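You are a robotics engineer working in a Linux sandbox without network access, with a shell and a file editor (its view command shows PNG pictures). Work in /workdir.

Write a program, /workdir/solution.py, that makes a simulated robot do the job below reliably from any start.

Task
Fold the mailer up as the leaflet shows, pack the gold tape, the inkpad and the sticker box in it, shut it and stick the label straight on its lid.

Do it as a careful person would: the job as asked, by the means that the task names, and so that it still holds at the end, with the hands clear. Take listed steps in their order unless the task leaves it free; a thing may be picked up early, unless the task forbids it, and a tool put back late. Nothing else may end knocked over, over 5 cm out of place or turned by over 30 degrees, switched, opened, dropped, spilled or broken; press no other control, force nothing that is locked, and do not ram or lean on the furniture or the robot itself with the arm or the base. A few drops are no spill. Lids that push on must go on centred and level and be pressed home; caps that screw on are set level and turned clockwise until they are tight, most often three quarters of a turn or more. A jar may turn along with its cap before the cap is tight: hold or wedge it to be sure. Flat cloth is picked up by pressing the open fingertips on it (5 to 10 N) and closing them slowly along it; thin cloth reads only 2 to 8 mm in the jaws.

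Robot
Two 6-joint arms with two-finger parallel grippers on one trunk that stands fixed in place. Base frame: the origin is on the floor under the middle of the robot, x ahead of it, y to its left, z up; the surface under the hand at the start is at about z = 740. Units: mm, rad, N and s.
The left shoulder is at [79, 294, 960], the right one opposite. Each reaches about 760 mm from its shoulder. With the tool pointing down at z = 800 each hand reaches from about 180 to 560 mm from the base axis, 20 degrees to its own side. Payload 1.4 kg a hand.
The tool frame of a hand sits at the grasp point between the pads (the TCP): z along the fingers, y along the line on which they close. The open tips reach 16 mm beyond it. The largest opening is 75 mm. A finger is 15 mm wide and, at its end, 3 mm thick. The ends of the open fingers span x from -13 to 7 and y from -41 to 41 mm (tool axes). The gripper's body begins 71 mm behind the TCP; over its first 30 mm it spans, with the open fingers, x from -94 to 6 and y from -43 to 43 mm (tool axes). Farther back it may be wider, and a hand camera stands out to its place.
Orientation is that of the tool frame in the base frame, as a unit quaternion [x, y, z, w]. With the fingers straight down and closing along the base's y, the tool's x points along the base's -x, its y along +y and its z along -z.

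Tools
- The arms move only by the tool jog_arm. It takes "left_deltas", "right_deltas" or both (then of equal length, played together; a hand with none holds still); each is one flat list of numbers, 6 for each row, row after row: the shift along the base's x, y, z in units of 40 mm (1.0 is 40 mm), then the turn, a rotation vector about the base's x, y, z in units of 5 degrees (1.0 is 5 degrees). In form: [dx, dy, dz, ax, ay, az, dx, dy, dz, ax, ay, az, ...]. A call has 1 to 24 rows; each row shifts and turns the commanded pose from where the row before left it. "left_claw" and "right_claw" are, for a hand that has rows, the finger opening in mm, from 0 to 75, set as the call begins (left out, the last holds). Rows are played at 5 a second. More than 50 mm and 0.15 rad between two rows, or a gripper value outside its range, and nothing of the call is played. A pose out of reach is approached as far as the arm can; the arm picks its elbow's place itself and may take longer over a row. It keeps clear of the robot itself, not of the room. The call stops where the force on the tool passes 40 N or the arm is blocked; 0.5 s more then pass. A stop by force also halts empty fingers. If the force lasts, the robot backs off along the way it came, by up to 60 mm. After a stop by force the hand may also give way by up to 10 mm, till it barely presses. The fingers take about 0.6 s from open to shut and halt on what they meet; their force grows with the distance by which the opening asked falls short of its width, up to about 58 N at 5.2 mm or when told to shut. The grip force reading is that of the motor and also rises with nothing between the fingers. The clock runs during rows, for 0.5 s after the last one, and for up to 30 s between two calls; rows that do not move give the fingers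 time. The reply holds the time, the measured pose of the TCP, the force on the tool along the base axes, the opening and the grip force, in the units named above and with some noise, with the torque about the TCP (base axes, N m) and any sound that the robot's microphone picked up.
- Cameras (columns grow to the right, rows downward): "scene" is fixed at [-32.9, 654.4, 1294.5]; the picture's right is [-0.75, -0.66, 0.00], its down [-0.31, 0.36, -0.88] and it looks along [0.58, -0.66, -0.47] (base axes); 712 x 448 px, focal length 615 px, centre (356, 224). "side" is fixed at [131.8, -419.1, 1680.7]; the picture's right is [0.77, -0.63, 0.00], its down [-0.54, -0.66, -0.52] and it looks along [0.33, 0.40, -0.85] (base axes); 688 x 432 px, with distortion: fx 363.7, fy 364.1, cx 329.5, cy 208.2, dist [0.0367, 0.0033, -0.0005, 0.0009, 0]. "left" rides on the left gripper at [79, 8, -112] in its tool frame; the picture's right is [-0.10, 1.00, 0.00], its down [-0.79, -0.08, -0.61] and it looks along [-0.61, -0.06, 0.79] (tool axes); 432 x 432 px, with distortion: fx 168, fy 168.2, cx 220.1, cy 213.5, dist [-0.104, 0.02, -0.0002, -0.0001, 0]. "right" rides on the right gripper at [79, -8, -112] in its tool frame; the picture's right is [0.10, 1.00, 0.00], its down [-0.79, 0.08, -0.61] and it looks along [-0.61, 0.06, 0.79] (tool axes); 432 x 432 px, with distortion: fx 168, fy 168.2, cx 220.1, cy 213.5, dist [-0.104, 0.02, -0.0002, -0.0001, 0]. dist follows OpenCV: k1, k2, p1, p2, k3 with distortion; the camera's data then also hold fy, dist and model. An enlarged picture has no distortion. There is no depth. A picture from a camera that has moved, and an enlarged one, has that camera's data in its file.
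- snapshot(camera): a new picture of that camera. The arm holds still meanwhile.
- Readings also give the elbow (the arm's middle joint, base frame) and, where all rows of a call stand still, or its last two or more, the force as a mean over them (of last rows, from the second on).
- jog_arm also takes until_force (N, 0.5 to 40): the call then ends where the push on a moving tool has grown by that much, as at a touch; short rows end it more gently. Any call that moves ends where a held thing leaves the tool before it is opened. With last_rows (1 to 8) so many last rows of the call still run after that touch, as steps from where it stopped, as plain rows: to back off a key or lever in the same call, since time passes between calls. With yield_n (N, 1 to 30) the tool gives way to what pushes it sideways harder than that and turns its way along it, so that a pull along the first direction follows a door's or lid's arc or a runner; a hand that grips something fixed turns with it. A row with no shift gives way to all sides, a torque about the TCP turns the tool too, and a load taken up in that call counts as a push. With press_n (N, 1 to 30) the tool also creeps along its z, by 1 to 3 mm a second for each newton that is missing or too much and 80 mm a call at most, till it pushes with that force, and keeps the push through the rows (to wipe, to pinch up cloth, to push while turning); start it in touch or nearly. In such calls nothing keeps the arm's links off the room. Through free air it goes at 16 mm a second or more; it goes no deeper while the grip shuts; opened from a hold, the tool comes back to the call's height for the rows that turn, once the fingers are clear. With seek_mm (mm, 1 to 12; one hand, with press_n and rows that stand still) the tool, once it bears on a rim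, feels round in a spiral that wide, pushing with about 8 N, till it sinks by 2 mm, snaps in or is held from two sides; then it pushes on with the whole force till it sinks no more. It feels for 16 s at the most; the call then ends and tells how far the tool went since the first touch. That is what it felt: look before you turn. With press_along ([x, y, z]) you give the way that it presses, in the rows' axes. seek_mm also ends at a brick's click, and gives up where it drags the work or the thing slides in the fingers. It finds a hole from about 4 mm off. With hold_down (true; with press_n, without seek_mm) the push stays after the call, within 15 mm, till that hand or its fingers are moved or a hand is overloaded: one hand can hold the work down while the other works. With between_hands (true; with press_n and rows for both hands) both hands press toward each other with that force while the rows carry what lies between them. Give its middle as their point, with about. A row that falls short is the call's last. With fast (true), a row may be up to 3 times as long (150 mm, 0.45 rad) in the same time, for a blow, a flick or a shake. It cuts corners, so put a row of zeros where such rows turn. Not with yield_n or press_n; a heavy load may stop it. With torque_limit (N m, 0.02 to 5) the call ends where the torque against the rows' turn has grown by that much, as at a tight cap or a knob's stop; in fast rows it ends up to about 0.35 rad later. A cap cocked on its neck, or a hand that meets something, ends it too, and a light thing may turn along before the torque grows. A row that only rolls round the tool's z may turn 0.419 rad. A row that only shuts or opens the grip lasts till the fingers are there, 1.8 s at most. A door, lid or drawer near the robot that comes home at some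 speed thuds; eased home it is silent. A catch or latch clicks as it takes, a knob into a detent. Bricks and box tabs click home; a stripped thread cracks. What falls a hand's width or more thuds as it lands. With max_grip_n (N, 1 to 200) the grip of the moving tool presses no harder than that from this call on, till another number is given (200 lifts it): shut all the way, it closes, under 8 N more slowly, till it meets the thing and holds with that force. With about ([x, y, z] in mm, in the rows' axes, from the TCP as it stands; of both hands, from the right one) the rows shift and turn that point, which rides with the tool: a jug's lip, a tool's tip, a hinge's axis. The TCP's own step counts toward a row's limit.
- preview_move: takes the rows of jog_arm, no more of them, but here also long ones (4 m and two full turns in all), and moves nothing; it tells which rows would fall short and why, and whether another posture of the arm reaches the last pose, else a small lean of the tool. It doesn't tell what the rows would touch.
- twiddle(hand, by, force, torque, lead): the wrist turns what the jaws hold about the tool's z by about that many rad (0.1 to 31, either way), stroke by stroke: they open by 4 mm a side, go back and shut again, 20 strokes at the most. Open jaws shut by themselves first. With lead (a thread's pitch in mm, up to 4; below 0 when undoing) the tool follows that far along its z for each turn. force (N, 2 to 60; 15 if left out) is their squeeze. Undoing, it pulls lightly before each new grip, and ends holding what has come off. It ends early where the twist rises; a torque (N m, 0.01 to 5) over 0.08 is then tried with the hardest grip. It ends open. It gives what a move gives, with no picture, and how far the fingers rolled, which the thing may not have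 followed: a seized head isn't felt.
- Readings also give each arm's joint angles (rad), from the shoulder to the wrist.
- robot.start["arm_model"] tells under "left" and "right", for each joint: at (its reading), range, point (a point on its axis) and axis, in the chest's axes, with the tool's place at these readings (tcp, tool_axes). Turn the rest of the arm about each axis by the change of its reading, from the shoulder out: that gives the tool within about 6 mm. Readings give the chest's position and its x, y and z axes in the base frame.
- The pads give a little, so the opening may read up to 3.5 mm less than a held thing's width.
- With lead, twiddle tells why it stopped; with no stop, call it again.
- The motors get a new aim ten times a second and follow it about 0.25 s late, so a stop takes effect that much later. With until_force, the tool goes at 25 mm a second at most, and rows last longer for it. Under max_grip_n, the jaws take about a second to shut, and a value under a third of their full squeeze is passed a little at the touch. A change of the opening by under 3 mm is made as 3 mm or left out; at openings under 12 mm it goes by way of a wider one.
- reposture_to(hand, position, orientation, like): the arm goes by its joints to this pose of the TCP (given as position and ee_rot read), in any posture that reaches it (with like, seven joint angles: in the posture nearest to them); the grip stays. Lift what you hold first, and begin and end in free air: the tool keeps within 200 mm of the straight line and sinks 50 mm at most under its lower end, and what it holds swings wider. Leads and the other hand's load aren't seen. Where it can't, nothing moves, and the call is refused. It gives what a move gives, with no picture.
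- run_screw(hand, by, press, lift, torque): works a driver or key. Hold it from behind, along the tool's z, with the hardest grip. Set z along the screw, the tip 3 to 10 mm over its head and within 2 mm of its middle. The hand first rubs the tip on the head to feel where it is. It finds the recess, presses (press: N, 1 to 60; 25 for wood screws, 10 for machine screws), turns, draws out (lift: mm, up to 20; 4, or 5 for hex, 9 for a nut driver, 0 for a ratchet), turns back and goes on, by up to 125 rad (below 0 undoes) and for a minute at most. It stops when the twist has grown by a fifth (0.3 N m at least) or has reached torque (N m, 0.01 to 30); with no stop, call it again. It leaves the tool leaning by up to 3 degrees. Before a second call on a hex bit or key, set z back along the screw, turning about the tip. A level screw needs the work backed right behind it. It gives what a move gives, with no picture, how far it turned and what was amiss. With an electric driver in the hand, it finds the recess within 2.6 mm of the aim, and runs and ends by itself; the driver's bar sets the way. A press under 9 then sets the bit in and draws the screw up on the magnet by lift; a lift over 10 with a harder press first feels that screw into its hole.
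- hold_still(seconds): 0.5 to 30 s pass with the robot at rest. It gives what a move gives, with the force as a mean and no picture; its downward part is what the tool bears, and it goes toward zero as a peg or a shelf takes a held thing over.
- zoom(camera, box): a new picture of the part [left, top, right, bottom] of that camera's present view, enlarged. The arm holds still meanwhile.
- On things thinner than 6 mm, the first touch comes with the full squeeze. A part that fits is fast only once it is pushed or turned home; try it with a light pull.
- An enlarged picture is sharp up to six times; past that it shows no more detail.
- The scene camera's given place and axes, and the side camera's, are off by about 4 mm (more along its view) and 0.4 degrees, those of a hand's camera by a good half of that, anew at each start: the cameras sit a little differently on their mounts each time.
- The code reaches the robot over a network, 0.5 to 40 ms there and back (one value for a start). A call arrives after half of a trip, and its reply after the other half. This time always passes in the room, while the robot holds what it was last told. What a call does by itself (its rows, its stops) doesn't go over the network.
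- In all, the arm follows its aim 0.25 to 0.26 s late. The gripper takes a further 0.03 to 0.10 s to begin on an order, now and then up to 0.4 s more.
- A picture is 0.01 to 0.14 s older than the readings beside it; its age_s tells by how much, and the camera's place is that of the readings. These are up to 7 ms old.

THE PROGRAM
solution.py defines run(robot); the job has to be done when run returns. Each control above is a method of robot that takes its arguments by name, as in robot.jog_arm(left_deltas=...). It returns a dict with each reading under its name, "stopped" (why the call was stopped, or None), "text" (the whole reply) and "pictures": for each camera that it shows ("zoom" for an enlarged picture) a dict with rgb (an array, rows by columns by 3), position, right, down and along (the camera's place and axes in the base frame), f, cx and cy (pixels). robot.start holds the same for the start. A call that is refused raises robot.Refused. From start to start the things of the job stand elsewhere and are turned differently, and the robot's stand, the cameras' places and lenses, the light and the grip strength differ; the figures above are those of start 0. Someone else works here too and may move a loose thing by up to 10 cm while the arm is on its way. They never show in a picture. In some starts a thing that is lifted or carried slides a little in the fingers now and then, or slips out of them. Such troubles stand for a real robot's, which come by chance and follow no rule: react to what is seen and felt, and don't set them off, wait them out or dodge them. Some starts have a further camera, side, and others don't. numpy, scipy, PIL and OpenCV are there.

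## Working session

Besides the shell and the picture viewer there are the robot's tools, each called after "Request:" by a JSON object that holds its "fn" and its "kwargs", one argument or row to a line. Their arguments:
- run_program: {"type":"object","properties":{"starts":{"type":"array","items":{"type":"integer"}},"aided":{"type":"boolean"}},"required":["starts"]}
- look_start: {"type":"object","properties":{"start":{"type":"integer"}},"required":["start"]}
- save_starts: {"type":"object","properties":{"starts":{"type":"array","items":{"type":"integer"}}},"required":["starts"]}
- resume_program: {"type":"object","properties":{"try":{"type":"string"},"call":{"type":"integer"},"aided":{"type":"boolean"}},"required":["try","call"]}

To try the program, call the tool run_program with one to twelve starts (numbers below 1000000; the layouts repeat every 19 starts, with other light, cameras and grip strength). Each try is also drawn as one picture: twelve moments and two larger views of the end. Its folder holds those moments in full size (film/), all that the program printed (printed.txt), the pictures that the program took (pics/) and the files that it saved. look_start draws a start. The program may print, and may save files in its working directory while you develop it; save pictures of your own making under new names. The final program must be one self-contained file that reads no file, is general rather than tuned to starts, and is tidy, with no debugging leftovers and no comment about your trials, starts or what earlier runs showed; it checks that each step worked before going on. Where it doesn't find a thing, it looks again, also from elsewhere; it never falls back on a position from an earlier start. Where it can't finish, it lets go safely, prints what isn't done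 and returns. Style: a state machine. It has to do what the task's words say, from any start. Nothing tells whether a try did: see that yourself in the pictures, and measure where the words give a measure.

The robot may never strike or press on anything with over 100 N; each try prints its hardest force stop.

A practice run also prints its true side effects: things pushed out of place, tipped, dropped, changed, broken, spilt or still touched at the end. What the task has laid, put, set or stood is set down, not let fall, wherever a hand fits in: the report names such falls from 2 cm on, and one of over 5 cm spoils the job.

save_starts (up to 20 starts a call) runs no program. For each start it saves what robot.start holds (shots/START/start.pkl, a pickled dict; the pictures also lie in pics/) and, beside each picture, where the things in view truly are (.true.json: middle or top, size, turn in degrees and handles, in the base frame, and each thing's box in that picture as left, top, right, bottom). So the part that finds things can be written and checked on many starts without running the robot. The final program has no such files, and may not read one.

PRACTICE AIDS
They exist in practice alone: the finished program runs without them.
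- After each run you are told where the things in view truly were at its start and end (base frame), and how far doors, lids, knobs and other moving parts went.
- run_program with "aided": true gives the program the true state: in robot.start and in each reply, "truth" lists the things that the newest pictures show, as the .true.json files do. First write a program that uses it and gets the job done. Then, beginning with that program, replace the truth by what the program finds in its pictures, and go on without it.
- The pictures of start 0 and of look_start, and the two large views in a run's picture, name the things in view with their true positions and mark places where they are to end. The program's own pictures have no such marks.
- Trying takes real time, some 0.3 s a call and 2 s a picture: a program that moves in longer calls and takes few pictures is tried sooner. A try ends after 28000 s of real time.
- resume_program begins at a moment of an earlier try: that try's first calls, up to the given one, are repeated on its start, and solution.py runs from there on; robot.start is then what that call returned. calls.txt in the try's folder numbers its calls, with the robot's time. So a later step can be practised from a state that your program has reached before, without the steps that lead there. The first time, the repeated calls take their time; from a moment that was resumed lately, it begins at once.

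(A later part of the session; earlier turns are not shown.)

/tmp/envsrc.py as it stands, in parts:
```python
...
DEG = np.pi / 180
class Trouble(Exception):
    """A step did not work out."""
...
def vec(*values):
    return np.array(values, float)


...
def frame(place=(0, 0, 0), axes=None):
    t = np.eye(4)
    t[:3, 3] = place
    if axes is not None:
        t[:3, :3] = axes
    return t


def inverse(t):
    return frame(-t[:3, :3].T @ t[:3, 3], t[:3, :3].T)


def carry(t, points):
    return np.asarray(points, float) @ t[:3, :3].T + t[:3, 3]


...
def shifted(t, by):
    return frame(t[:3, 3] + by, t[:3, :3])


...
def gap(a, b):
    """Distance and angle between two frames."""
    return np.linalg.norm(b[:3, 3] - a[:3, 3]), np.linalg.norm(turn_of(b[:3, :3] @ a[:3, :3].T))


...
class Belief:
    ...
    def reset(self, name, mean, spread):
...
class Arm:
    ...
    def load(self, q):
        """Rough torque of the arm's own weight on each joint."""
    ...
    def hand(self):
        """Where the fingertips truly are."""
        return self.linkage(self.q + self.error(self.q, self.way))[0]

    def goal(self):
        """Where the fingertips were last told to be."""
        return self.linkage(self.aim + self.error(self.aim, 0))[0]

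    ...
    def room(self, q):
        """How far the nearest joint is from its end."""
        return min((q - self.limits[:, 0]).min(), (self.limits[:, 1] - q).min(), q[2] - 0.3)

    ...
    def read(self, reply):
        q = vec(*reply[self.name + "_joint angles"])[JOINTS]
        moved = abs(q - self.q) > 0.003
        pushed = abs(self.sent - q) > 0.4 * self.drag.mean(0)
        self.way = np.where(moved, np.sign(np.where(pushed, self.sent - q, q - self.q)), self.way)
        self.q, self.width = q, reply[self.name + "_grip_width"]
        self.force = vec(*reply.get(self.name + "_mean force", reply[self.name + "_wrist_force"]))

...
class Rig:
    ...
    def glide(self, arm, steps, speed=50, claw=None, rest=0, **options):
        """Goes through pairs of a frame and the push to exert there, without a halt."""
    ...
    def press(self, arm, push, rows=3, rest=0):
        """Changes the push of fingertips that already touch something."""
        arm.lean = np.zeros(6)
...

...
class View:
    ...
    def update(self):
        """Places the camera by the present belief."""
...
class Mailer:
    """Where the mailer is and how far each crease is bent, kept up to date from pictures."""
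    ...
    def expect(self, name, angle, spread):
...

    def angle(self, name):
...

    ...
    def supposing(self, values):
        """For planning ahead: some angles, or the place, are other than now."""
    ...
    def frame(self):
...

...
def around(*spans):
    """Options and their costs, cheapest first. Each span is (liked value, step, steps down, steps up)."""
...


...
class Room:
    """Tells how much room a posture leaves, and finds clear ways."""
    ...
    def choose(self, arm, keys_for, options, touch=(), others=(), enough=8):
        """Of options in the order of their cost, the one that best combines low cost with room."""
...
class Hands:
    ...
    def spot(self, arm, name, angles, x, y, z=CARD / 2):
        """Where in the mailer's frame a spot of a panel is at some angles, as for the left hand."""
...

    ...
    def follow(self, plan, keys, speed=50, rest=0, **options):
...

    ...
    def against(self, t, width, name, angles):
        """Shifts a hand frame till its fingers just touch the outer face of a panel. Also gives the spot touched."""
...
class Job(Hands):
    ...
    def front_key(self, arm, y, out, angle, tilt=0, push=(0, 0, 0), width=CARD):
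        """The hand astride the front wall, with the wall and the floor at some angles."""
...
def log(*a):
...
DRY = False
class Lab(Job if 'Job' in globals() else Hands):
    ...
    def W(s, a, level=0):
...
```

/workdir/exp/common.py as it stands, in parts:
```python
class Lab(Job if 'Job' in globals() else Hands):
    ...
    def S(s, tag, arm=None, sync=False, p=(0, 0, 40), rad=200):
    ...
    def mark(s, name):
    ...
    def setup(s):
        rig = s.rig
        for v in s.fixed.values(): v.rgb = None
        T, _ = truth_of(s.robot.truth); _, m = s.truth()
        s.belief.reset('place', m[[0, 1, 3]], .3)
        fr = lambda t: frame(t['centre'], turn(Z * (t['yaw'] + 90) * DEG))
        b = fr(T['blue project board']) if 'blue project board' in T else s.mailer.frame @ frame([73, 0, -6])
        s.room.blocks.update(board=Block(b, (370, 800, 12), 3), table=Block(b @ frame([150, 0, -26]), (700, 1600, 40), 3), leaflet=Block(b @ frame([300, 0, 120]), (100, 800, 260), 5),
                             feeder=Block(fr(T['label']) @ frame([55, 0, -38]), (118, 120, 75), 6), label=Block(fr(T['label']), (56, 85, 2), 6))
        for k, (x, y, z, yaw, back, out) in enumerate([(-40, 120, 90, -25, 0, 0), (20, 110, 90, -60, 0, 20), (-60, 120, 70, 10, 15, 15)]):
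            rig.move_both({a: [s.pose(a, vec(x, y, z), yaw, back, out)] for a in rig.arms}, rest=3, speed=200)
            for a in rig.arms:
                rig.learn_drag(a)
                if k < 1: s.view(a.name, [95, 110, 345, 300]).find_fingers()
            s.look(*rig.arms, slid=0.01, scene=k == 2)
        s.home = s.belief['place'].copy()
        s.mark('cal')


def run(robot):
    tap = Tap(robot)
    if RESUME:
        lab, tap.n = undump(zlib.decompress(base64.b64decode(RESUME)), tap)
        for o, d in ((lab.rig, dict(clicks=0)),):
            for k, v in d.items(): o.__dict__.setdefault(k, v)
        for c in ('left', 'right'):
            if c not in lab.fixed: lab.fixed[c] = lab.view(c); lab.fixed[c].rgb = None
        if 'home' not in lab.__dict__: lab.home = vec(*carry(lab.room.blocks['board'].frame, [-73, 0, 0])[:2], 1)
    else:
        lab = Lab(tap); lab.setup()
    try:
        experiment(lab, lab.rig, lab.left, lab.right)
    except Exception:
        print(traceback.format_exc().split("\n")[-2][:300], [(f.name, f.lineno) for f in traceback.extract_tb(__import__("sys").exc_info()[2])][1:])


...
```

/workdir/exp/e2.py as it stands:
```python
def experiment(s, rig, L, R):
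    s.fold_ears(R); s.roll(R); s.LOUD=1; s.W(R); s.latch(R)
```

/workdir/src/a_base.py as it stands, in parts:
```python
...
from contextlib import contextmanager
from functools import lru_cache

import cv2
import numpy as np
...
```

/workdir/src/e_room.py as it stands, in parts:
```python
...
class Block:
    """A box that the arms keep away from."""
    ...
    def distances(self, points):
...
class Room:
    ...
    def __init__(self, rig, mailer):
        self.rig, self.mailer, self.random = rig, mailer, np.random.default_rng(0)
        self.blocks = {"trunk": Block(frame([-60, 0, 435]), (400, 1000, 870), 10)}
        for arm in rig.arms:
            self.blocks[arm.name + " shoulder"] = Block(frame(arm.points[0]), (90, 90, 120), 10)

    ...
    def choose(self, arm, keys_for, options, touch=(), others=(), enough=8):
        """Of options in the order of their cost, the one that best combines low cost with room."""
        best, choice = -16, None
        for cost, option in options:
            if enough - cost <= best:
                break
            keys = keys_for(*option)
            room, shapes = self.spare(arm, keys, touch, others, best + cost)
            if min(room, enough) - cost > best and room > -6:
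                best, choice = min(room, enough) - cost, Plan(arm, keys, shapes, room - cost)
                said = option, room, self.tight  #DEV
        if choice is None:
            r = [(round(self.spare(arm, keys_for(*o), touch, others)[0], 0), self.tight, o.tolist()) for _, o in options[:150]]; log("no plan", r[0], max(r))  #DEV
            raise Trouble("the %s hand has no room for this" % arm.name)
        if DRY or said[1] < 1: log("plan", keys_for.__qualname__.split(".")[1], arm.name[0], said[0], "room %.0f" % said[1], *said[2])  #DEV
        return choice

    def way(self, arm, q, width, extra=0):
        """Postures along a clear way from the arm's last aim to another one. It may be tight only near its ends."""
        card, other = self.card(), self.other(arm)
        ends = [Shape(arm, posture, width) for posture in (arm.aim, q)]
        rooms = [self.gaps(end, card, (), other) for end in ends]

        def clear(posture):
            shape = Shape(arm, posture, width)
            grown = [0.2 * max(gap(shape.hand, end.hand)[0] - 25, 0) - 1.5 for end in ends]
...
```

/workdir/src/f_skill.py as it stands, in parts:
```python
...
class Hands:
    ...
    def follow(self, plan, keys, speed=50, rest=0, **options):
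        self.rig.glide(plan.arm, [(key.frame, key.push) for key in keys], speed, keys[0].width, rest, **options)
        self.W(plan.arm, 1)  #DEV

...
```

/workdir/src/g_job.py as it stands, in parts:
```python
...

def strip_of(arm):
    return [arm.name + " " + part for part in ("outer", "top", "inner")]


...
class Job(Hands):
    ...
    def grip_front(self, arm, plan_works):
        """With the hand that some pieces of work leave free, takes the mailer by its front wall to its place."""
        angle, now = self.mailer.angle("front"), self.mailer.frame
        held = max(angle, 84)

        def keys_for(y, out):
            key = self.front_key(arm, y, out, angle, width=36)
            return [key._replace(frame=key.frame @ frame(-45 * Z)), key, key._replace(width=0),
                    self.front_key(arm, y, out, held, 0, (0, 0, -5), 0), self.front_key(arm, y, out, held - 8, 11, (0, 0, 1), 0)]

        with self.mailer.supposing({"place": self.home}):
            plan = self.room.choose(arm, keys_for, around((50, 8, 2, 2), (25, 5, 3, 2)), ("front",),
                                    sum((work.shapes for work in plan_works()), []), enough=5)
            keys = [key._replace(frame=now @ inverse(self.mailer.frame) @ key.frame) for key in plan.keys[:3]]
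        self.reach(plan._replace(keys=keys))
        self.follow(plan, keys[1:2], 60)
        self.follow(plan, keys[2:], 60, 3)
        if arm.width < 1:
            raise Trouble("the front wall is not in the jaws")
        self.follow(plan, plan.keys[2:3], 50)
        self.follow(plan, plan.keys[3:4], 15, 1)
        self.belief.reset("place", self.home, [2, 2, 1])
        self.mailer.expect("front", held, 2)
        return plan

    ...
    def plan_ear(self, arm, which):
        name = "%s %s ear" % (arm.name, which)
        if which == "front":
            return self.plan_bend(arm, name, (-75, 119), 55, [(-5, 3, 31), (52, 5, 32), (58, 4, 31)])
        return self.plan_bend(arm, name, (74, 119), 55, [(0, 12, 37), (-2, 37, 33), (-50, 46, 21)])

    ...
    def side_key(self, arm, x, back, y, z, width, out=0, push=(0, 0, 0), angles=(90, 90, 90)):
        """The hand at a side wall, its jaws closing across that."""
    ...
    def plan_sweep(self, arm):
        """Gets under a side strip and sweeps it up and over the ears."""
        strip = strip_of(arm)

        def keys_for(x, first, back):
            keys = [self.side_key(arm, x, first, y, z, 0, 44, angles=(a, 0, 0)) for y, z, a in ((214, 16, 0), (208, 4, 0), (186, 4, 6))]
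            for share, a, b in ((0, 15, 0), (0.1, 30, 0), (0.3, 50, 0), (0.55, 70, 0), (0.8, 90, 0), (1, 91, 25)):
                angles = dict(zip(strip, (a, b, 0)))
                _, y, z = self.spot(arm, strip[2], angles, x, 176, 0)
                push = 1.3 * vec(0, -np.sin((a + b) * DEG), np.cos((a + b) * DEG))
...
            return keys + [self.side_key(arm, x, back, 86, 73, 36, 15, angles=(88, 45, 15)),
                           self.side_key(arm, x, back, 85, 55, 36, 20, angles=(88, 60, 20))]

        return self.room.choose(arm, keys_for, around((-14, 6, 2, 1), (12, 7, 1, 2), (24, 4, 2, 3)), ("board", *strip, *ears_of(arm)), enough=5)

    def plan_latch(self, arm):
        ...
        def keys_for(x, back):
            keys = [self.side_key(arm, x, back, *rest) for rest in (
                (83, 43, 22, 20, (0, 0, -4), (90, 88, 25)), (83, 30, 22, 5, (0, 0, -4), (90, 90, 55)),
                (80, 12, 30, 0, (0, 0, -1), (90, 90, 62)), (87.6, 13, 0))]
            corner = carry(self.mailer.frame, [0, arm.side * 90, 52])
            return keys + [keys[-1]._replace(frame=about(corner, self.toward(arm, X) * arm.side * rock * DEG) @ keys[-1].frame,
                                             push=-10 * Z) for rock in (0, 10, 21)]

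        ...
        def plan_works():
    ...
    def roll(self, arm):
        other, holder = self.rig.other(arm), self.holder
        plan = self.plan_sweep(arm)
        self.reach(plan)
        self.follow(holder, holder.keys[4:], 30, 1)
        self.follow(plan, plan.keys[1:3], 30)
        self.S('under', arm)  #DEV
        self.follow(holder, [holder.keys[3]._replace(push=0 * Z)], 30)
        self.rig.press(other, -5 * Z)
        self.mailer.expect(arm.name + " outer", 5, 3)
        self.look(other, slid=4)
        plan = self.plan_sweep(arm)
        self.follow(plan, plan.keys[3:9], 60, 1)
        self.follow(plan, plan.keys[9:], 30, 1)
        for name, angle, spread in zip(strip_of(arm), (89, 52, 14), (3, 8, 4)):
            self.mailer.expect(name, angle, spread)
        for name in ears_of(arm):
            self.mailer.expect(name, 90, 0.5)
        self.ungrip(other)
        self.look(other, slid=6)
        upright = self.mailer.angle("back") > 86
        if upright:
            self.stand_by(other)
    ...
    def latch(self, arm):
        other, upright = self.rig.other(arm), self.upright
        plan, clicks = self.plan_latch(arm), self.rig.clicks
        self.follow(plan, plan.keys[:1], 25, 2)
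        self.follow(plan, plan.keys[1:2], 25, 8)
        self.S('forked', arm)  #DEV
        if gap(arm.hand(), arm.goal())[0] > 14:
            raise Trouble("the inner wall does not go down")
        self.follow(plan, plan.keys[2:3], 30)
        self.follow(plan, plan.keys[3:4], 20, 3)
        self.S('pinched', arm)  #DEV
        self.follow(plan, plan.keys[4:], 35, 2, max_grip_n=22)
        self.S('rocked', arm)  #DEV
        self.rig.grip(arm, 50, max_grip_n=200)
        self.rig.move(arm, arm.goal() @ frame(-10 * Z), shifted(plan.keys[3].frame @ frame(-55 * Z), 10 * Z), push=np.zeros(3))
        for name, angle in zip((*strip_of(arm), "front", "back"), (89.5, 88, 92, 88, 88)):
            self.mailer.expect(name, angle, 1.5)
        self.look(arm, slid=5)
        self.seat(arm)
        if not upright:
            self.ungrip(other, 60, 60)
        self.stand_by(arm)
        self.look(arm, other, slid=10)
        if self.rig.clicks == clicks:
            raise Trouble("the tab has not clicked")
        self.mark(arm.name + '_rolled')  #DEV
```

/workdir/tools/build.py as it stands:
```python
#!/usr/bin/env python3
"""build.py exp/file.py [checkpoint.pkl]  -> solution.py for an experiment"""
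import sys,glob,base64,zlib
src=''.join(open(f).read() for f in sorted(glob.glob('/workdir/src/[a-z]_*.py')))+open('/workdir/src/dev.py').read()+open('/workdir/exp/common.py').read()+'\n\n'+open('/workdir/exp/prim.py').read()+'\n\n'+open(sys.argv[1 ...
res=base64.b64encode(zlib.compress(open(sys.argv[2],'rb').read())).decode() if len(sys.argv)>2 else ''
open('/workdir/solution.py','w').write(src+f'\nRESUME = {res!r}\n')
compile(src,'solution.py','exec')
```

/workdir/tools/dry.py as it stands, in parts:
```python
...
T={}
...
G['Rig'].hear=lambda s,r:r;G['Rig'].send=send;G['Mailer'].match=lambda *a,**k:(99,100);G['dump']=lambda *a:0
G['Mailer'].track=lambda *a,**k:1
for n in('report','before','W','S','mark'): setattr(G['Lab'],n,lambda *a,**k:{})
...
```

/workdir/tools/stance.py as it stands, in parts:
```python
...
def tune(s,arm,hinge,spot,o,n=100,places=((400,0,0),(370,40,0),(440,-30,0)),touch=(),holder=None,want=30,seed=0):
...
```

```bash
cd /workdir && cat > /tmp/t.py <<'E'
exec(open('/workdir/tools/stance.py').read())
s,n=load('/workdir/runs/061_start3/ck_left_rolled.pkl')
for k in ('feeder','label','leaflet'): s.room.blocks.pop(k)
R=s.right
H=lambda a:s.front_key(a,58,35,90).frame
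card=Room.card
def fat(self,angles=None):
    c=dict(card(self,angles));d=card(self,{**(angles or {}),'back':self.mailer.angle('back')+3})
    for k in ('right wing','lid'): c[k]=np.vstack([c[k],d[k]])
    return c
Room.card=fat
o=[[(0,12,37),(-5,28,35),(-25,44,26),(-50,46,21)],[(0,12,37),(20,25,35),(30,25,35),(30,20,35)]][int(sys.argv[1])]
tune(s,R,'right back ear',(74,120),o,holder=H,n=250,want=28,places=((400,0,0),(380,40,0),(440,-30,0)))
E
(python3 /tmp/t.py 0 & python3 /tmp/t.py 1; wait)
```

```text
[[0.0, 12.0, 37.0], [-5.0, 28.0, 35.0], [-25.0, 44.0, 26.0], [-50.0, 46.0, 21.0]] (np.float64(-3.5), -2, ('card', 5), [41, 44, 35, 36, 29, 31, 33, 31])
  -> [[4.0, 17.0, 32.0], [-5.0, 36.0, 29.0], [-13.0, 45.0, 26.0], [-51.0, 38.0, 31.0]] (np.float64(2.3), 4, ('card', 8), [41, 44, 46, 35, 36, 30, 32, 31])
[[0.0, 12.0, 37.0], [20.0, 25.0, 35.0], [30.0, 25.0, 35.0], [30.0, 20.0, 35.0]] (np.float64(-13.3), -11, ('card', 9), [41, 32, 33, 35, 36, 37, 25, 26])
  -> [[21.0, 3.0, 36.0], [50.0, 12.0, 35.0], [75.0, 17.0, 34.0], [60.0, 30.0, 39.0]] (np.float64(8.5), 11, ('card', 9), [33, 33, 34, 31, 32, 34, 36, 37])
```

```bash
cd /workdir && python3 - <<'E'
p='src/g_job.py';s=open(p).read()
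s=s.replace('(74, 119), 55, [(0, 12, 37), (-2, 37, 33), (-50, 46, 21)]','(74, 120), 55, [(21, 3, 36), (50, 12, 35), (72, 17, 34), (60, 30, 39)]')
s=s.replace("held = max(angle, 84)","held = 91 if self.latched else 84")
s=s.replace("self.front_key(arm, y, out, held, 0, (0, 0, -5), 0), self.front_key(arm, y, out, held - 8, 11, (0, 0, 1), 0)]",
 "self.front_key(arm, y, out, held, 0, (0, 0, -HOLD), 0),\n                    self.front_key(arm, y, out, held - 8, 8 if self.latched else 11, (0, 0, 1), 0)]")
s=s.replace('''        self.follow(plan, plan.keys[3:4], 15, 1)
        self.belief.reset("place", self.home, [2, 2, 1])
        self.mailer.expect("front", held, 2)
''','''        self.follow(plan, [plan.keys[3]._replace(push=-2 * Z)], 15)
        self.rig.press(arm, -HOLD * Z)
        self.belief.reset("place", self.home, [2, 2, 1])
        self.mailer.expect("front", min(held, 89), 2)
''')
s=s.replace("self.rig.press(other, -5 * Z)","self.rig.press(other, -HOLD * Z)")
s=s.replace('''def strip_of''','''HOLD = 12                       # N with which the mailer is held down by its front wall


def strip_of''',1)
a=s.index("            for share, a, b in ((0, 15");b=s.index("        return self.room.choose(arm, keys_for, around((-14, 6, 2, 1), (12")
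s=s[:a]+'''            for share, a, b in ((0, 15, 0), (0.1, 30, 0), (0.3, 50, 0), (0.55, 70, 0), (0.8, 90, 0), (1, 91, 22), (1, 91, 46), (1, 91, 72)):
                angles = dict(zip(strip, (a, b, 0)))
                _, y, z = self.spot(arm, strip[2], angles, x, 176, 0)
                push = (2.4 if b else 1.3) * vec(0, -np.sin((a + b) * DEG), np.cos((a + b) * DEG))
                step = self.side_key(arm, x, first + min(1, 1.3 * share) * (back - first), y, z, 0, 44 - 34 * share, push, (a, b, 0))
                keys.append(step._replace(frame=self.against(step.frame, 0, strip[2], angles)[0]))
            return keys + [self.side_key(arm, x, back, *rest, (0, 0, -2.5), (89, 72, 5))
                           for rest in ((69, 62, 20, 10), (80, 60, 42, 10), (80, 52, 42, 24))]

'''+s[b:]
s=s.replace('''                (83, 43, 22, 20, (0, 0, -4), (90, 88, 25)), (83, 30,''','''                (79, 45, 33, 22, (0, 0, -3), (90, 85, 10)), (83, 41, 22, 17, (0, 0, -4), (90, 88, 25)), (83, 30,''')
s=s.replace('''        self.follow(plan, plan.keys[3:9], 60, 1)
        self.follow(plan, plan.keys[9:], 30, 1)
        for name, angle, spread in zip(strip_of(arm), (89, 52, 14), (3, 8, 4)):''','''        self.follow(plan, plan.keys[3:11], 50, 1)
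        self.S('swept', arm)  #DEV
        self.follow(plan, plan.keys[11:12], 50)
        self.follow(plan, plan.keys[12:], 40, 1)
        for name, angle, spread in zip(strip_of(arm), (88, 65, 12), (3, 8, 4)):''')
a=s.index("        self.follow(plan, plan.keys[:1], 25, 2)");b=s.index("        self.S('rocked'")
s=s[:a]+'''        self.follow(plan, plan.keys[:1], 25, 1)
        self.follow(plan, plan.keys[1:3], 20, 8)
        self.S('forked', arm)  #DEV
        if gap(arm.hand(), arm.goal())[0] > 14:
            raise Trouble("the inner wall does not go down")
        self.follow(plan, plan.keys[3:4], 30)
        self.follow(plan, plan.keys[4:5], 20, 3)
        self.S('pinched', arm)  #DEV
        self.follow(plan, plan.keys[5:], 35, 2, max_grip_n=22)
'''+s[b:]
s=s.replace("shifted(plan.keys[3].frame @ frame(-55 * Z), 10 * Z)","shifted(plan.keys[4].frame @ frame(-55 * Z), 10 * Z)")
s=s.replace('''        self.mark(arm.name + '_rolled')''','''        self.latched.append(arm.name)
        self.mark(arm.name + '_rolled')''')
open(p,'w').write(s)
p='exp/common.py';s=open(p).read()
s=s.replace("        if 'home' not in","""        lab.__dict__.setdefault('latched', [a.name for a in lab.rig.arms if lab.mailer.angle(a.name + ' inner') > 60])
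        if 'home' not in""").replace("        s.mark('cal')","        s.latched = []\n        s.mark('cal')")
open(p,'w').write(s)
E
tools/build.py exp/e2.py runs/061_start3/ck_left_rolled.pkl && tools/dry.py 3
```

```text
plan plan_bend r [-24,10,-6] room 2 card 0
plan plan_bend r [0,0,0] room 11 card 9
plan plan_sweep r [-14,12,24] room 6 card 9
plan grip_front l [50,25] room 7 other arm 4
plan plan_bend r [-24,10,-6] room 2 card 0
plan plan_bend r [-24,10,-6] room 2 card 0
plan plan_bend r [0,0,0] room 10 card 9
right front ear 118.0 0.02 [0,-0,0,1,1,1,-0,0,0,0,0,1,1,1,1,1,1,1,2,2,2]
right back ear 92.0 0.01 [0,0,0,0,0,-0,0,1,0,0,0,0,1,0,1,1,1,0,0,-0,0]
plan plan_sweep r [-14,12,24] room 6 card 9
plan plan_sweep r [-14,12,24] room 6 card 9
plan stand_by l [-50,200,140,-25] room 33 other arm 0
plan plan_latch r [-14,24] room 4 card 7
plan seat r [-8,5,4] room 8 card 2
plan stand_by r [-50,200,140,-25] room 32 joints 0
dry done 114 s; cpu 8
```

```bash
cd /workdir && python3 - <<'E'
p='src/e_room.py';s=open(p).read()
s=s.replace('''        self.rig, self.mailer, self.random = rig, mailer, np.random.default_rng(0)
''','''        self.rig, self.mailer, self.random, self.hasty = rig, mailer, np.random.default_rng(0), False
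''')
s=s.replace("        for cost, option in options:\n            if enough","        for cost, option in options[:7 if self.hasty else 200]:\n            if enough")
s=s.replace('''            r = [(round''','''            if self.hasty: raise Trouble("hasty")  #DEV
            r = [(round''').replace('if DRY or said[1] < 1:','if (DRY or said[1] < 1) and not self.hasty:')
s=s.replace('''    def way(self,''','''    def lies_free(self):
        """The room between the card and the other things, and between its floor and the board's edge."""
        card, board = self.card(), self.blocks["board"]
        inside = (board.half - abs(carry(inverse(board.frame), card["floor"])))[:, :2].min()
        points = np.vstack(list(card.values()))
        return min(inside, *(block.distances(points).min() - block.margin for name, block in self.blocks.items()
                             if name not in ("board", "table")))

    def best_place(self, plan_works, places):
        """Of some places that the mailer can slide to, the one that best suits some pieces of work."""
        now, least, best, choice = self.mailer.belief["place"].copy(), min(self.lies_free(), 8), -np.inf, None
        for cost, place in places:
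            if 4 - cost <= best:
                break
            try:
                self.hasty = True
                for share in (1, 0.7, 0.4):
                    with self.mailer.supposing({"place": now + share * (place - now)}):
                        if self.lies_free() < least:
                            raise Trouble("something is in the way")
                with self.mailer.supposing({"place": place}):
                    merit = min(4, *(work.merit for work in plan_works())) - cost
                if merit > best:
                    best, choice = merit, place
            except Trouble:
                continue
            finally:
                self.hasty = False
        log("place", choice, "%.1f" % best)  #DEV
        return now if choice is None else choice

    def way(self,''')
open(p,'w').write(s)
p='src/g_job.py';s=open(p).read()
s=s.replace('''        with self.mailer.supposing({"place": self.home}):''','''        place = self.room.best_place(plan_works, around((405, 25, 4, 3), (20, 30, 4, 6), (0, 12, 1, 1)))
        with self.mailer.supposing({"place": place}):''').replace('"place", self.home,','"place", place,')
open(p,'w').write(s)
p='exp/common.py';s=open(p).read()
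s=s.replace("        if 'home' not in lab.__dict__: lab.home = vec(*carry(lab.room.blocks['board'].frame, [-73, 0, 0])[:2], 1)\n","        lab.room.hasty = False\n").replace("        s.home = s.belief['place'].copy()\n","")
s=s.replace("        for k, (x, y, z, yaw, back, out) in","        s.room.blocks.update({n: Block(fr(T[n]), T[n]['size'], 3) for n in ('gold tape', 'inkpad', 'sticker box') if n in T})\n        for k, (x, y, z, yaw, back, out) in")
open(p,'w').write(s)
E
sed -i "s/^G\['Mailer'\].track=/G['Mailer'].merits=np.zeros(3);G['Mailer'].gauge=lambda s,v,h,a,b:(88,1);G['Mailer'].track=/" tools/dry.py
tools/build.py exp/e2.py runs/061_start3/ck_left_rolled.pkl && tools/dry.py 3
```

```text
place [405,50,0] 3.6
plan plan_bend r [-12,0,0] room 5 feeder 2
plan plan_bend r [0,0,0] room 11 card 9
plan plan_sweep r [-14,12,24] room 6 card 9
plan grip_front l [50,25] room 8 other arm 4
plan plan_bend r [-12,0,0] room 5 feeder 2
plan plan_bend r [-12,0,0] room 5 feeder 2
plan plan_bend r [0,0,0] room 10 card 9
right front ear 88 1.00 [0]
right back ear 88 1.00 [0]
plan plan_sweep r [-14,12,24] room 6 card 9
plan plan_sweep r [-14,12,24] room 6 card 9
plan stand_by l [-50,200,140,-25] room 33 other arm 0
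plan plan_latch r [-14,24] room 5 work 7
plan seat r [-14,0,4] room 6 card 2
plan stand_by r [-50,200,140,-25] room 32 joints 0
dry done 118 s; cpu 3
```

```bash
cd /workdir && sed -i 's/if 4 - cost <= best:/if 6 - cost <= best:/; s/merit = min(4, \*(work.merit/merit = min(6, *(work.merit/' src/e_room.py && tools/build.py exp/e2.py runs/061_start3/ck_left_rolled.pkl && tools/dry.py 3 | sed -n '1,2p;$p'
```

```text
place [405,80,0] 5.1
plan plan_bend r [0,0,0] room 11 card 9
dry done 120 s; cpu 7
```

Request:
{"fn": "resume_program", "kwargs": {
  "try": "061_start3",
  "call": 170,
  "aided": true
}}

```text
start 3: the program ran to its end; ended at 395 s after 54 calls; force stops 0; side effects: swap box right side is still touched; swap box right roll is still touched; picture: runs/065_start3/film.png
truly, at the start (base frame, mm): mailer middle [411.0, 23.0, 753.0], turned -89.0 degrees; gold tape middle [512.0, 368.0, 760.0], turned -58.0 degrees; mailer inside top [415.0, 23.0, 755.0], turned -89.0 degrees; inkpad middle [635.0, 299.0, 760.0], turned -61.0 degrees; sticker box middle [556.0, 181.0, 760.0], turned 89.0 degrees; label middle [520.0, -266.0, 827.0], turned -89.0 degrees; mailer right front ear middle [337.0, -88.0, 753.0], turned to -0.0 degrees (shut 90.0, open 0.0); mailer front wall middle [334.0, 21.0, 753.0], turned to 0.0 degrees (shut 90.0, open 0.0); mailer right outer wall middle [413.0, -94.0, 753.0], turned to 0.0 degrees (shut 90.0, open 0.0); mailer right wall top middle [413.0, -123.0, 753.0], turned to -0.0 degrees (shut 90.0, open 0.0); mailer right inner wall middle [414.0, -151.0, 753.0], turned to -0.0 degrees (shut 90.0, open 0.0); mailer left front ear middle [334.0, 131.0, 753.0], turned to -0.0 degrees (shut 90.0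, open 0.0); mailer right back ear middle [488.0, -86.0, 753.0], turned to 0.0 degrees (shut 90.0, open 0.0); mailer back wall middle [488.0, 24.0, 753.0], turned to -0.0 degrees (shut 90.0, open 0.0); blue project board middle [484.0, 24.0, 746.0], turned -89.0 degrees; mailer left outer wall middle [409.0, 139.0, 753.0], turned to 0.0 degrees (shut 90.0, open 0.0)
truly, at the end (base frame, mm): mailer middle [424.0, 133.0, 753.0], turned -99.0 degrees; gold tape middle [512.0, 368.0, 760.0], turned -58.0 degrees; mailer inside top [428.0, 133.0, 755.0], turned -99.0 degrees; inkpad middle [635.0, 299.0, 760.0], turned -61.0 degrees; sticker box middle [556.0, 181.0, 760.0], turned 89.0 degrees; label middle [520.0, -266.0, 827.0], turned -89.0 degrees; mailer right wall top middle [402.0, 6.0, 790.0], turned to 55.1 degrees (shut 90.0, open 0.0); mailer right outer wall middle [406.0, 24.0, 770.0], turned to 40.3 degrees (shut 90.0, open 0.0); mailer right front ear middle [381.0, 53.0, 777.0], turned to 93.2 degrees (shut 90.0, open 0.0); mailer right inner wall middle [403.0, 8.0, 818.0], turned to -0.6 degrees (shut 90.0, open 0.0); mailer right back ear middle [438.0, 40.0, 778.0], turned to 84.0 degrees (shut 90.0, open 0.0); mailer right lid wing middle [460.0, 28.0, 855.0], turned to 0.1 degrees (shut 90.0, open 0.0); blue project board middle [484.0, 24.0, 746.0], turned -89.0 degrees; mailer front wall middle [373.0, 142.0, 779.0], turned to 90.8 degrees (shut 90.0, open 0.0); mailer back wall middle [475.0, 125.0, 779.0], turned to 89.1 degrees (shut 90.0, open 0.0); mailer left wall top middle [438.0, 220.0, 805.0], turned to 85.2 degrees (shut 90.0, open 0.0)
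truly, parts that move: mailer right front ear turns from 90 (shut) to 0 (open) degrees: -0 at the start, -0.9 to 157.4 on the way, 93.2 at the end; mailer front wall turns from 90 (shut) to 0 (open) degrees: 0 at the start, 0 to 91.3 on the way, 90.8 at the end; mailer right outer wall turns from 90 (shut) to 0 (open) degrees: 0 at the start, 0 to 90.5 on the way, 40.3 at the end; mailer right wall top turns from 90 (shut) to 0 (open) degrees: -0 at the start, -0 to 117 on the way, 55.1 at the end; mailer right inner wall turns from 90 (shut) to 0 (open) degrees: -0 at the start, -0.6 to 12.8 on the way, -0.6 at the end; mailer left front ear turns from 90 (shut) to 0 (open) degrees: -0 at the start, -0 to 89.4 on the way, 89.4 at the end; mailer right back ear turns from 90 (shut) to 0 (open) degrees: 0 at the start, -1 to 142.9 on the way, 84 at the end; mailer back wall turns from 90 (shut) to 0 (open) degrees: -0 at the start, -0 to 89.1 on the way, 89.1 at the end
place [405,80,0] 5.1
#183 saw 0.85 front=91 front=91(87) LT=85(77) at [402,81,0] err [-0.2,1.7,-0]
#189 bent 146 F 1.5 back=89 RBE=143 [402,81,753,0,0]
#197 bent 151 F 1.8 RFE=157 RBE=85 [402,81,753,0,0]
#202 saw 0.92 RFE=93 LT=85(76) RFE=93(88) at [402,81,0] err [-0.2,2.2,0.1]
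right front ear 96.0 0.18 [-0,-0,-0,-0,-1,-0,-0,-0,-0,-1,-1,-1,-1,1,-3,2,18,5,1,1,0]
right back ear 88.0 0.17 [0,0,0,0,0,0,0,0,1,2,3,7,0,-6,9,12,4,2,1,1,-0]
CHECKPOINT right_ears 203 t 361.1
#207 under  [406,80,770,0,1]
#211 saw 0.90 RO=5 RT=3 RI=2 LT=85(76) at [405,84,1] err [-1.4,1.2,-0.2]
#213 swept RBE=90 RO=90 RT=61 RI=13 [405,84,753,1,0]
#220 saw 0.77 RBE=84 RO=35 RI=2 LT=85(76) RBE=84(90) RO=35(88) RT=61(69) RI=2(14) at [415,106,-5] err [-1.7,1.7,-0.4]
CHECKPOINT right_swept 221 t 388.8
     r [-14,-114,46] miss [-2,-9,-4] F [1,0,-0] w 42.0
     r [-22,-90,31] miss [-8,-11,-14] F [-1,-3,0] w 33.0
     r [-21,-90,19] miss [-7,-7,-11] F [-2,-3,2] w 22.0
#224 forked RO=40 RT=55 RI=-1 [424,133,753,-9,0]
<run_path>.Trouble: the inner wall does not go down [('experiment', 1827), ('latch', 1655)]
```

```bash
cd /workdir && python3 - <<'E'
p='src/g_job.py';s=open(p).read()
a=s.index("            return keys + [self.side_key(arm, x, back, *rest, (0, 0, -2.5)");b=s.index("        return self.room.choose(arm, keys_for, around((-14, 6, 2, 1), (12")
s=s[:a]+'''            return keys + [self.side_key(arm, x, back, *rest) for rest in (
                (68, 63, 20, 10, (0, -1, -2), (90, 72, 5)), (79, 61, 42, 10, (0, -1, -2), (90, 72, 5)),
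                (79, 53, 42, 22, (0, -1, -2), (90, 72, 5)), (75, 49, 34, 18, (0, -1.5, -2.5), (90, 75, 15)),
                (81, 42, 22, 12, (0, -1, -4), (90, 75, 45)))]

'''+s[b:]
s=s.replace('''                (79, 45, 33, 22, (0, 0, -3), (90, 85, 10)), (83, 41, 22, 17, (0, 0, -4), (90, 88, 25)), (83, 30,''','''                (82, 41, 22, 12, (0, 0, -4), (90, 88, 35)), (83, 30,''')
s=s.replace('''        self.follow(plan, plan.keys[12:], 40, 1)
        for name, angle, spread in zip(strip_of(arm), (88, 65, 12), (3, 8, 4)):''','''        self.follow(plan, plan.keys[12:14], 40)
        self.S('astride', arm)  #DEV
        self.follow(plan, plan.keys[14:15], 20, 1)
        self.S('D', arm)  #DEV
        self.follow(plan, plan.keys[15:], 20, 12)
        self.S('E', arm)  #DEV
        for name, angle, spread in zip(strip_of(arm), (88, 75, 35), (3, 8, 14)):''')
a=s.index("        self.follow(plan, plan.keys[:1], 25, 1)");b=s.index("        self.S('rocked'")
s=s[:a]+'''        self.follow(plan, plan.keys[:2], 20, 8)
        self.S('forked', arm)  #DEV
        if gap(arm.hand(), arm.goal())[0] > 14:
            raise Trouble("the inner wall does not go down")
        self.follow(plan, plan.keys[2:3], 30)
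        self.follow(plan, plan.keys[3:4], 20, 3)
        self.S('pinched', arm)  #DEV
        self.follow(plan, plan.keys[4:], 35, 2, max_grip_n=22)
'''+s[b:]
s=s.replace("shifted(plan.keys[4].frame @ frame(-55 * Z), 10 * Z)","shifted(plan.keys[3].frame @ frame(-55 * Z), 10 * Z)")
open(p,'w').write(s)
E
cat > exp/e2.py <<'E'
def experiment(s, rig, L, R):
    s.LOUD=1; s.roll(R); s.W(R); s.latch(R)
E
tools/build.py exp/e2.py runs/065_start3/ck_right_ears.pkl && tools/dry.py 3
```

```text
plan plan_sweep r [-14,12,24] room 7 table 3
plan plan_sweep r [-14,12,24] room 7 table 3
    near other right [26. 14.] row 22 of 23
plan stand_by l [-50,200,140,-25] room 33 other arm 0
plan plan_latch r [-14,24] room 4 work 6
plan seat r [-8,0,4] room 5 card 2
plan stand_by r [-50,200,140,-25] room 31 joints 0
dry done 55 s; cpu 1
```

Request:
{"fn": "resume_program", "kwargs": {
  "try": "065_start3",
  "call": 203,
  "aided": true
}}

```text
start 3: the program ran to its end; ended at 396 s after 25 calls; force stops 0; side effects: swap box right inner is still touched; picture: runs/066_start3/film.png
truly, at the start (base frame, mm): mailer middle [411.0, 23.0, 753.0], turned -89.0 degrees; gold tape middle [512.0, 368.0, 760.0], turned -58.0 degrees; mailer inside top [415.0, 23.0, 755.0], turned -89.0 degrees; inkpad middle [635.0, 299.0, 760.0], turned -61.0 degrees; sticker box middle [556.0, 181.0, 760.0], turned 89.0 degrees; label middle [520.0, -266.0, 827.0], turned -89.0 degrees; mailer right front ear middle [337.0, -88.0, 753.0], turned to -0.0 degrees (shut 90.0, open 0.0); mailer front wall middle [334.0, 21.0, 753.0], turned to 0.0 degrees (shut 90.0, open 0.0); mailer right outer wall middle [413.0, -94.0, 753.0], turned to 0.0 degrees (shut 90.0, open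 0.0); mailer right wall top middle [413.0, -123.0, 753.0], turned to -0.0 degrees (shut 90.0, open 0.0); mailer right inner wall middle [414.0, -151.0, 753.0], turned to -0.0 degrees (shut 90.0, open 0.0); mailer left front ear middle [334.0, 131.0, 753.0], turned to -0.0 degrees (shut 90.0, open 0.0); mailer right back ear middle [488.0, -86.0, 753.0], turned to 0.0 degrees (shut 90.0, open 0.0); mailer back wall middle [488.0, 24.0, 753.0], turned to -0.0 degrees (shut 90.0, open 0.0); blue project board middle [484.0, 24.0, 746.0], turned -89.0 degrees; mailer left outer wall middle [409.0, 139.0, 753.0], turned to 0.0 degrees (shut 90.0, open 0.0)
truly, at the end (base frame, mm): mailer middle [402.0, 68.0, 753.0], turned -87.0 degrees; gold tape middle [512.0, 368.0, 760.0], turned -58.0 degrees; mailer inside top [406.0, 68.0, 755.0], turned -87.0 degrees; inkpad middle [635.0, 299.0, 760.0], turned -61.0 degrees; sticker box middle [556.0, 181.0, 760.0], turned 89.0 degrees; label middle [520.0, -266.0, 827.0], turned -89.0 degrees; mailer right inner wall middle [405.0, -1.0, 783.0], turned to 44.1 degrees (shut 90.0, open 0.0); mailer right wall top middle [406.0, -18.0, 804.0], turned to 99.0 degrees (shut 90.0, open 0.0); mailer right outer wall middle [406.0, -22.0, 779.0], turned to 90.6 degrees (shut 90.0, open 0.0); mailer right back ear middle [436.0, -17.0, 778.0], turned to 92.1 degrees (shut 90.0, open 0.0); mailer front wall middle [351.0, 65.0, 779.0], turned to 91.2 degrees (shut 90.0, open 0.0); mailer back wall middle [453.0, 71.0, 779.0], turned to 89.1 degrees (shut 90.0, open 0.0); mailer right lid wing middle [459.0, -27.0, 855.0], turned to 0.1 degrees (shut 90.0, open 0.0); mailer lid middle [454.0, 71.0, 854.0], turned to 0.5 degrees (shut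 90.0, open 0.0); blue project board middle [484.0, 24.0, 746.0], turned -89.0 degrees; mailer left inner wall middle [397.0, 152.0, 780.0], turned to 93.9 degrees (shut 90.0, open 0.0)
truly, parts that move: mailer right front ear turns from 90 (shut) to 0 (open) degrees: -0 at the start, -0.9 to 162.2 on the way, 93.5 at the end; mailer front wall turns from 90 (shut) to 0 (open) degrees: 0 at the start, 0 to 91.3 on the way, 91.2 at the end; mailer right outer wall turns from 90 (shut) to 0 (open) degrees: 0 at the start, 0 to 90.6 on the way, 90.6 at the end; mailer right wall top turns from 90 (shut) to 0 (open) degrees: -0 at the start, -0 to 99.4 on the way, 99 at the end; mailer right inner wall turns from 90 (shut) to 0 (open) degrees: -0 at the start, -0 to 44.1 on the way, 44.1 at the end; mailer left front ear turns from 90 (shut) to 0 (open) degrees: -0 at the start, -0 to -0 on the way, -0 at the end; mailer right back ear turns from 90 (shut) to 0 (open) degrees: 0 at the start, -1 to 156.3 on the way, 92.1 at the end; mailer back wall turns from 90 (shut) to 0 (open) degrees: -0 at the start, -0 to 89.1 on the way, 89.1 at the end
     l [-45,46,49] miss [1,-1,2] F [-2,-0,-3] w 2.6
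     r [-13,-197,3] miss [1,-11,-1] F [-3,-6,4] w 0.0
#207 under RFE=97 RO=2 [406,75,768,0,1]
     l [-48,53,35] miss [-0,6,2] F [-0,5,5] w 2.6
#211 saw 0.90 RO=5 RT=4 RI=3 front=91(88) LT=85(77) at [404,80,1] err [-0.5,0.4,0.4]
     r [-10,-53,68] miss [4,6,1] F [-3,-4,2] w 0.0
#213 swept RBE=93 RO=91 RT=62 RI=13 [404,80,753,2,0]
     r [-11,-57,66] miss [3,11,3] F [2,2,2] w 20.0
     r [-12,-71,67] miss [2,8,14] F [0,1,7] w 41.8
#216 astride RO=80 RT=77 RI=4 [404,80,753,1,0]
     r [-11,-62,62] miss [3,13,13] F [-3,-4,7] w 33.8
#218 D RO=91 RT=98 [404,80,753,1,0]
     r [-11,-63,56] miss [3,18,14] F [-3,-2,8] w 21.6
#220 E RI=10 [404,80,753,1,0]
#225 saw 0.92  front=91(85) LT=85(78) RFE=95(90) RT=99(74) RI=10(37) at [404,80,1] err [-0.3,-0.1,-0.1]
CHECKPOINT right_swept 226 t 392.8
     r [-10,-63,55] miss [3,17,14] F [-4,-1,8] w 21.6
     r [-11,-64,35] miss [3,19,5] F [-1,0,5] w 21.6
#228 forked RFE=94 RI=44 [402,68,753,3,0]
<run_path>.Trouble: the inner wall does not go down [('experiment', 1833), ('latch', 1661)]
```

```bash
cd /workdir && python3 - <<'E'
p='src/g_job.py';s=open(p).read()
a=s.index("            for share, a, b in ((0, 15");b=s.index("        return self.room.choose(arm, keys_for, around((-14, 6, 2, 1), (12")
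s=s[:a]+'''            for a, b, out, width in ((15, 0, 44, 0), (30, 0, 41, 0), (50, 0, 34, 0), (70, 0, 25, 0), (90, 0, 17, 0),
                                     (91, 22, 14, 28), (91, 46, 14, 56), (91, 70, 17, 56), (91, 92, 20, 56)):
                angles = dict(zip(strip, (a, b, 0)))
                _, y, z = self.spot(arm, strip[2], angles, x, 176, 0)
                way = min(a + 1.3 * b, 175) * DEG
                key = self.side_key(arm, x, np.interp(a, (15, 90), (first, back)), y, z, width, out,
                                    (2.3 if b else 1.3) * vec(0, -np.sin(way), np.cos(way)), (a, b, 0))
                keys.append(key._replace(frame=self.against(key.frame, 0, strip[2], angles)[0] @ frame(arm.side * width / 2 * Y)))
            return keys + [self.side_key(arm, x, back, 74, 44, 40, 19, (0, -0.5, -2.5), (90, 80, 20)),
                           self.side_key(arm, x, back, 82, 40, 22, 12, (0, 0, -4), (90, 80, 45))]

'''+s[b:]
a=s.index("        self.follow(plan, plan.keys[3:11], 50, 1)");b=s.index("        for name, angle, spread in zip(strip_of(arm), (88, 75")
s=s[:a]+'''        self.follow(plan, plan.keys[3:8], 50)
        self.follow(plan, plan.keys[8:12], 35, 1)
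        self.S('astride', arm)  #DEV
        self.follow(plan, plan.keys[12:13], 20, 1)
        self.S('D', arm)  #DEV
        self.follow(plan, plan.keys[13:], 20, 12)
        self.S('E', arm)  #DEV
'''+s[b:]
open(p,'w').write(s)
p='src/f_skill.py';s=open(p).read()
s=s.replace('''        self.rig.glide(plan.arm, [(key.frame, key.push) for key in keys], speed, keys[0].width, rest, **options)
''','''        for width, group in groupby(keys, lambda key: key.width):
            self.rig.glide(plan.arm, [(key.frame, key.push) for key in group], speed, width, rest, **options)
''')
open(p,'w').write(s)
p='src/a_base.py';s=open(p).read()
s=s.replace("from functools import lru_cache\n","from functools import lru_cache\nfrom itertools import groupby\n")
open(p,'w').write(s)
E
tools/build.py exp/e2.py runs/065_start3/ck_right_ears.pkl && tools/dry.py 3 | tail -9
```

```text
plan plan_sweep r [-14,12,24] room 7 table 3
plan plan_sweep r [-14,12,24] room 7 table 3
plan stand_by l [-50,200,140,-25] room 33 other arm 0
plan plan_latch r [-14,24] room 4 work 6
plan seat r [-8,0,4] room 5 card 2
plan stand_by r [-50,200,140,-25] room 31 joints 0
dry done 54 s; cpu 1
```

Request:
{"fn": "resume_program", "kwargs": {
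  "try": "065_start3",
  "call": 203,
  "aided": true
}}

```text
start 3: the program ran to its end; ended at 425 s after 47 calls; force stops 0; side effects: none; picture: runs/067_start3/film.png
truly, at the start (base frame, mm): mailer middle [411.0, 23.0, 753.0], turned -89.0 degrees; gold tape middle [512.0, 368.0, 760.0], turned -58.0 degrees; mailer inside top [415.0, 23.0, 755.0], turned -89.0 degrees; inkpad middle [635.0, 299.0, 760.0], turned -61.0 degrees; sticker box middle [556.0, 181.0, 760.0], turned 89.0 degrees; label middle [520.0, -266.0, 827.0], turned -89.0 degrees; mailer right front ear middle [337.0, -88.0, 753.0], turned to -0.0 degrees (shut 90.0, open 0.0); mailer front wall middle [334.0, 21.0, 753.0], turned to 0.0 degrees (shut 90.0, open 0.0); mailer right outer wall middle [413.0, -94.0, 753.0], turned to 0.0 degrees (shut 90.0, open 0.0); mailer right wall top middle [413.0, -123.0, 753.0], turned to -0.0 degrees (shut 90.0, open 0.0); mailer right inner wall middle [414.0, -151.0, 753.0], turned to -0.0 degrees (shut 90.0, open 0.0); mailer left front ear middle [334.0, 131.0, 753.0], turned to -0.0 degrees (shut 90.0, open 0.0); mailer right back ear middle [488.0, -86.0, 753.0], turned to 0.0 degrees (shut 90.0, open 0.0); mailer back wall middle [488.0, 24.0, 753.0], turned to -0.0 degrees (shut 90.0, open 0.0); blue project board middle [484.0, 24.0, 746.0], turned -89.0 degrees; mailer left outer wall middle [409.0, 139.0, 753.0], turned to 0.0 degrees (shut 90.0, open 0.0)
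truly, at the end (base frame, mm): mailer middle [394.0, 74.0, 753.0], turned -96.0 degrees; gold tape middle [512.0, 368.0, 760.0], turned -58.0 degrees; mailer inside top [398.0, 74.0, 755.0], turned -96.0 degrees; inkpad middle [635.0, 299.0, 760.0], turned -61.0 degrees; sticker box middle [556.0, 181.0, 760.0], turned 89.0 degrees; label middle [520.0, -266.0, 827.0], turned -89.0 degrees; mailer left lid wing middle [457.0, 166.0, 855.0], turned to -0.8 degrees (shut 90.0, open 0.0); mailer right lid wing middle [435.0, -29.0, 855.0], turned to 0.1 degrees (shut 90.0, open 0.0); mailer right wall top middle [384.0, -13.0, 805.0], turned to 89.9 degrees (shut 90.0, open 0.0); mailer left wall top middle [404.0, 162.0, 805.0], turned to 85.2 degrees (shut 90.0, open 0.0); mailer right outer wall middle [384.0, -16.0, 779.0], turned to 89.4 degrees (shut 90.0, open 0.0); mailer right inner wall middle [385.0, -9.0, 780.0], turned to 89.3 degrees (shut 90.0, open 0.0); mailer left outer wall middle [404.0, 165.0, 779.0], turned to 89.5 degrees (shut 90.0, open 0.0); mailer left inner wall middle [404.0, 158.0, 780.0], turned to 93.9 degrees (shut 90.0, open 0.0); mailer left back ear middle [433.0, 158.0, 778.0], turned to 89.4 degrees (shut 90.0, open 0.0); mailer tuck flap middle [446.0, 68.0, 926.0], turned to 0.0 degrees (shut 90.0, open 0.0)
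truly, parts that move: mailer right front ear turns from 90 (shut) to 0 (open) degrees: -0 at the start, -0 to 96.7 on the way, 89.4 at the end; mailer front wall turns from 90 (shut) to 0 (open) degrees: 0 at the start, 0 to 91.2 on the way, 90.5 at the end; mailer right outer wall turns from 90 (shut) to 0 (open) degrees: 0 at the start, 0 to 90.6 on the way, 89.4 at the end; mailer right wall top turns from 90 (shut) to 0 (open) degrees: -0 at the start, -0 to 99.2 on the way, 89.9 at the end; mailer right inner wall turns from 90 (shut) to 0 (open) degrees: -0 at the start, -0 to 109.5 on the way, 89.3 at the end; mailer left front ear turns from 90 (shut) to 0 (open) degrees: -0 at the start, -0 to -0 on the way, -0 at the end; mailer right back ear turns from 90 (shut) to 0 (open) degrees: 0 at the start, 0 to 93.1 on the way, 89.4 at the end; mailer back wall turns from 90 (shut) to 0 (open) degrees: -0 at the start, -0 to 89.5 on the way, 89.5 at the end
     l [-46,46,50] miss [1,-1,3] F [-2,-0,-3] w 2.6
     r [-12,-195,4] miss [2,-9,-0] F [-3,-8,7] w 0.0
#207 under RFE=97 RO=2 [407,77,768,0,1]
     l [-48,54,34] miss [0,7,1] F [0,5,4] w 2.6
#211 saw 0.92 RO=5 RT=4 RI=3 LT=85(77) at [405,80,2] err [-1.6,1,-0.5]
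     r [-13,-88,89] miss [1,7,2] F [-2,-3,0] w 0.0
     r [-12,-78,47] miss [2,4,0] F [1,1,4] w 56.0
#215 astride RBE=93 RO=90 RT=80 RI=12 [405,80,753,2,0]
     r [-12,-77,45] miss [2,-3,1] F [-2,-4,4] w 40.0
#217 D RO=84 RT=94 [405,80,753,2,0]
   ! 218 stopped in row 4 (right hand): the held thing left the tool; the commanded pose is now the measured one
     r [-13,-82,41] miss [1,0,1] F [-2,-2,5] w 20.6
#220 E RO=90 RT=99 RI=37 [405,80,753,2,0]
#225 saw 0.92  LT=85(78) RFE=96(90) RT=99(74) at [408,79,-1] err [0.2,-0.5,-0.6]
CHECKPOINT right_swept 226 t 392.8
     r [-12,-81,39] miss [2,-0,1] F [-2,-2,6] w 20.6
     r [-12,-81,31] miss [2,2,1] F [-1,-2,5] w 20.6
#228 forked RFE=94 RI=53 [408,79,753,-1,0]
     r [-13,-77,16] miss [1,3,4] F [-2,-2,2] w 29.8
     r [-12,-79,16] miss [2,8,3] F [2,3,1] w 8.4
#231 pinched RFE=90 RBE=90 RT=71 RI=110 [411,86,756,-1,1]
   ! 232 heard: click
     r [-10,-77,14] miss [4,25,-0] F [-2,-5,11] w 15.8
#233 rocked RT=89 RI=92 [414,92,753,-1,0]
#237 saw 0.93   at [394,74,-6] err [0.2,2.3,-0.6]
     r [-9,-88,55] miss [-1,-1,-0] F [0,-1,4] w 23.8
     r [-11,-88,53] miss [-3,-1,1] F [1,1,21] w 23.6
#244 seated RI=89 [394,74,754,-6,0]
#250 saw 0.90  LT=85(78) RBE=89(93) RT=90(85) at [394,74,-6] err [0.5,2.4,-0.5]
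CHECKPOINT right_rolled 250 t 425.3
```

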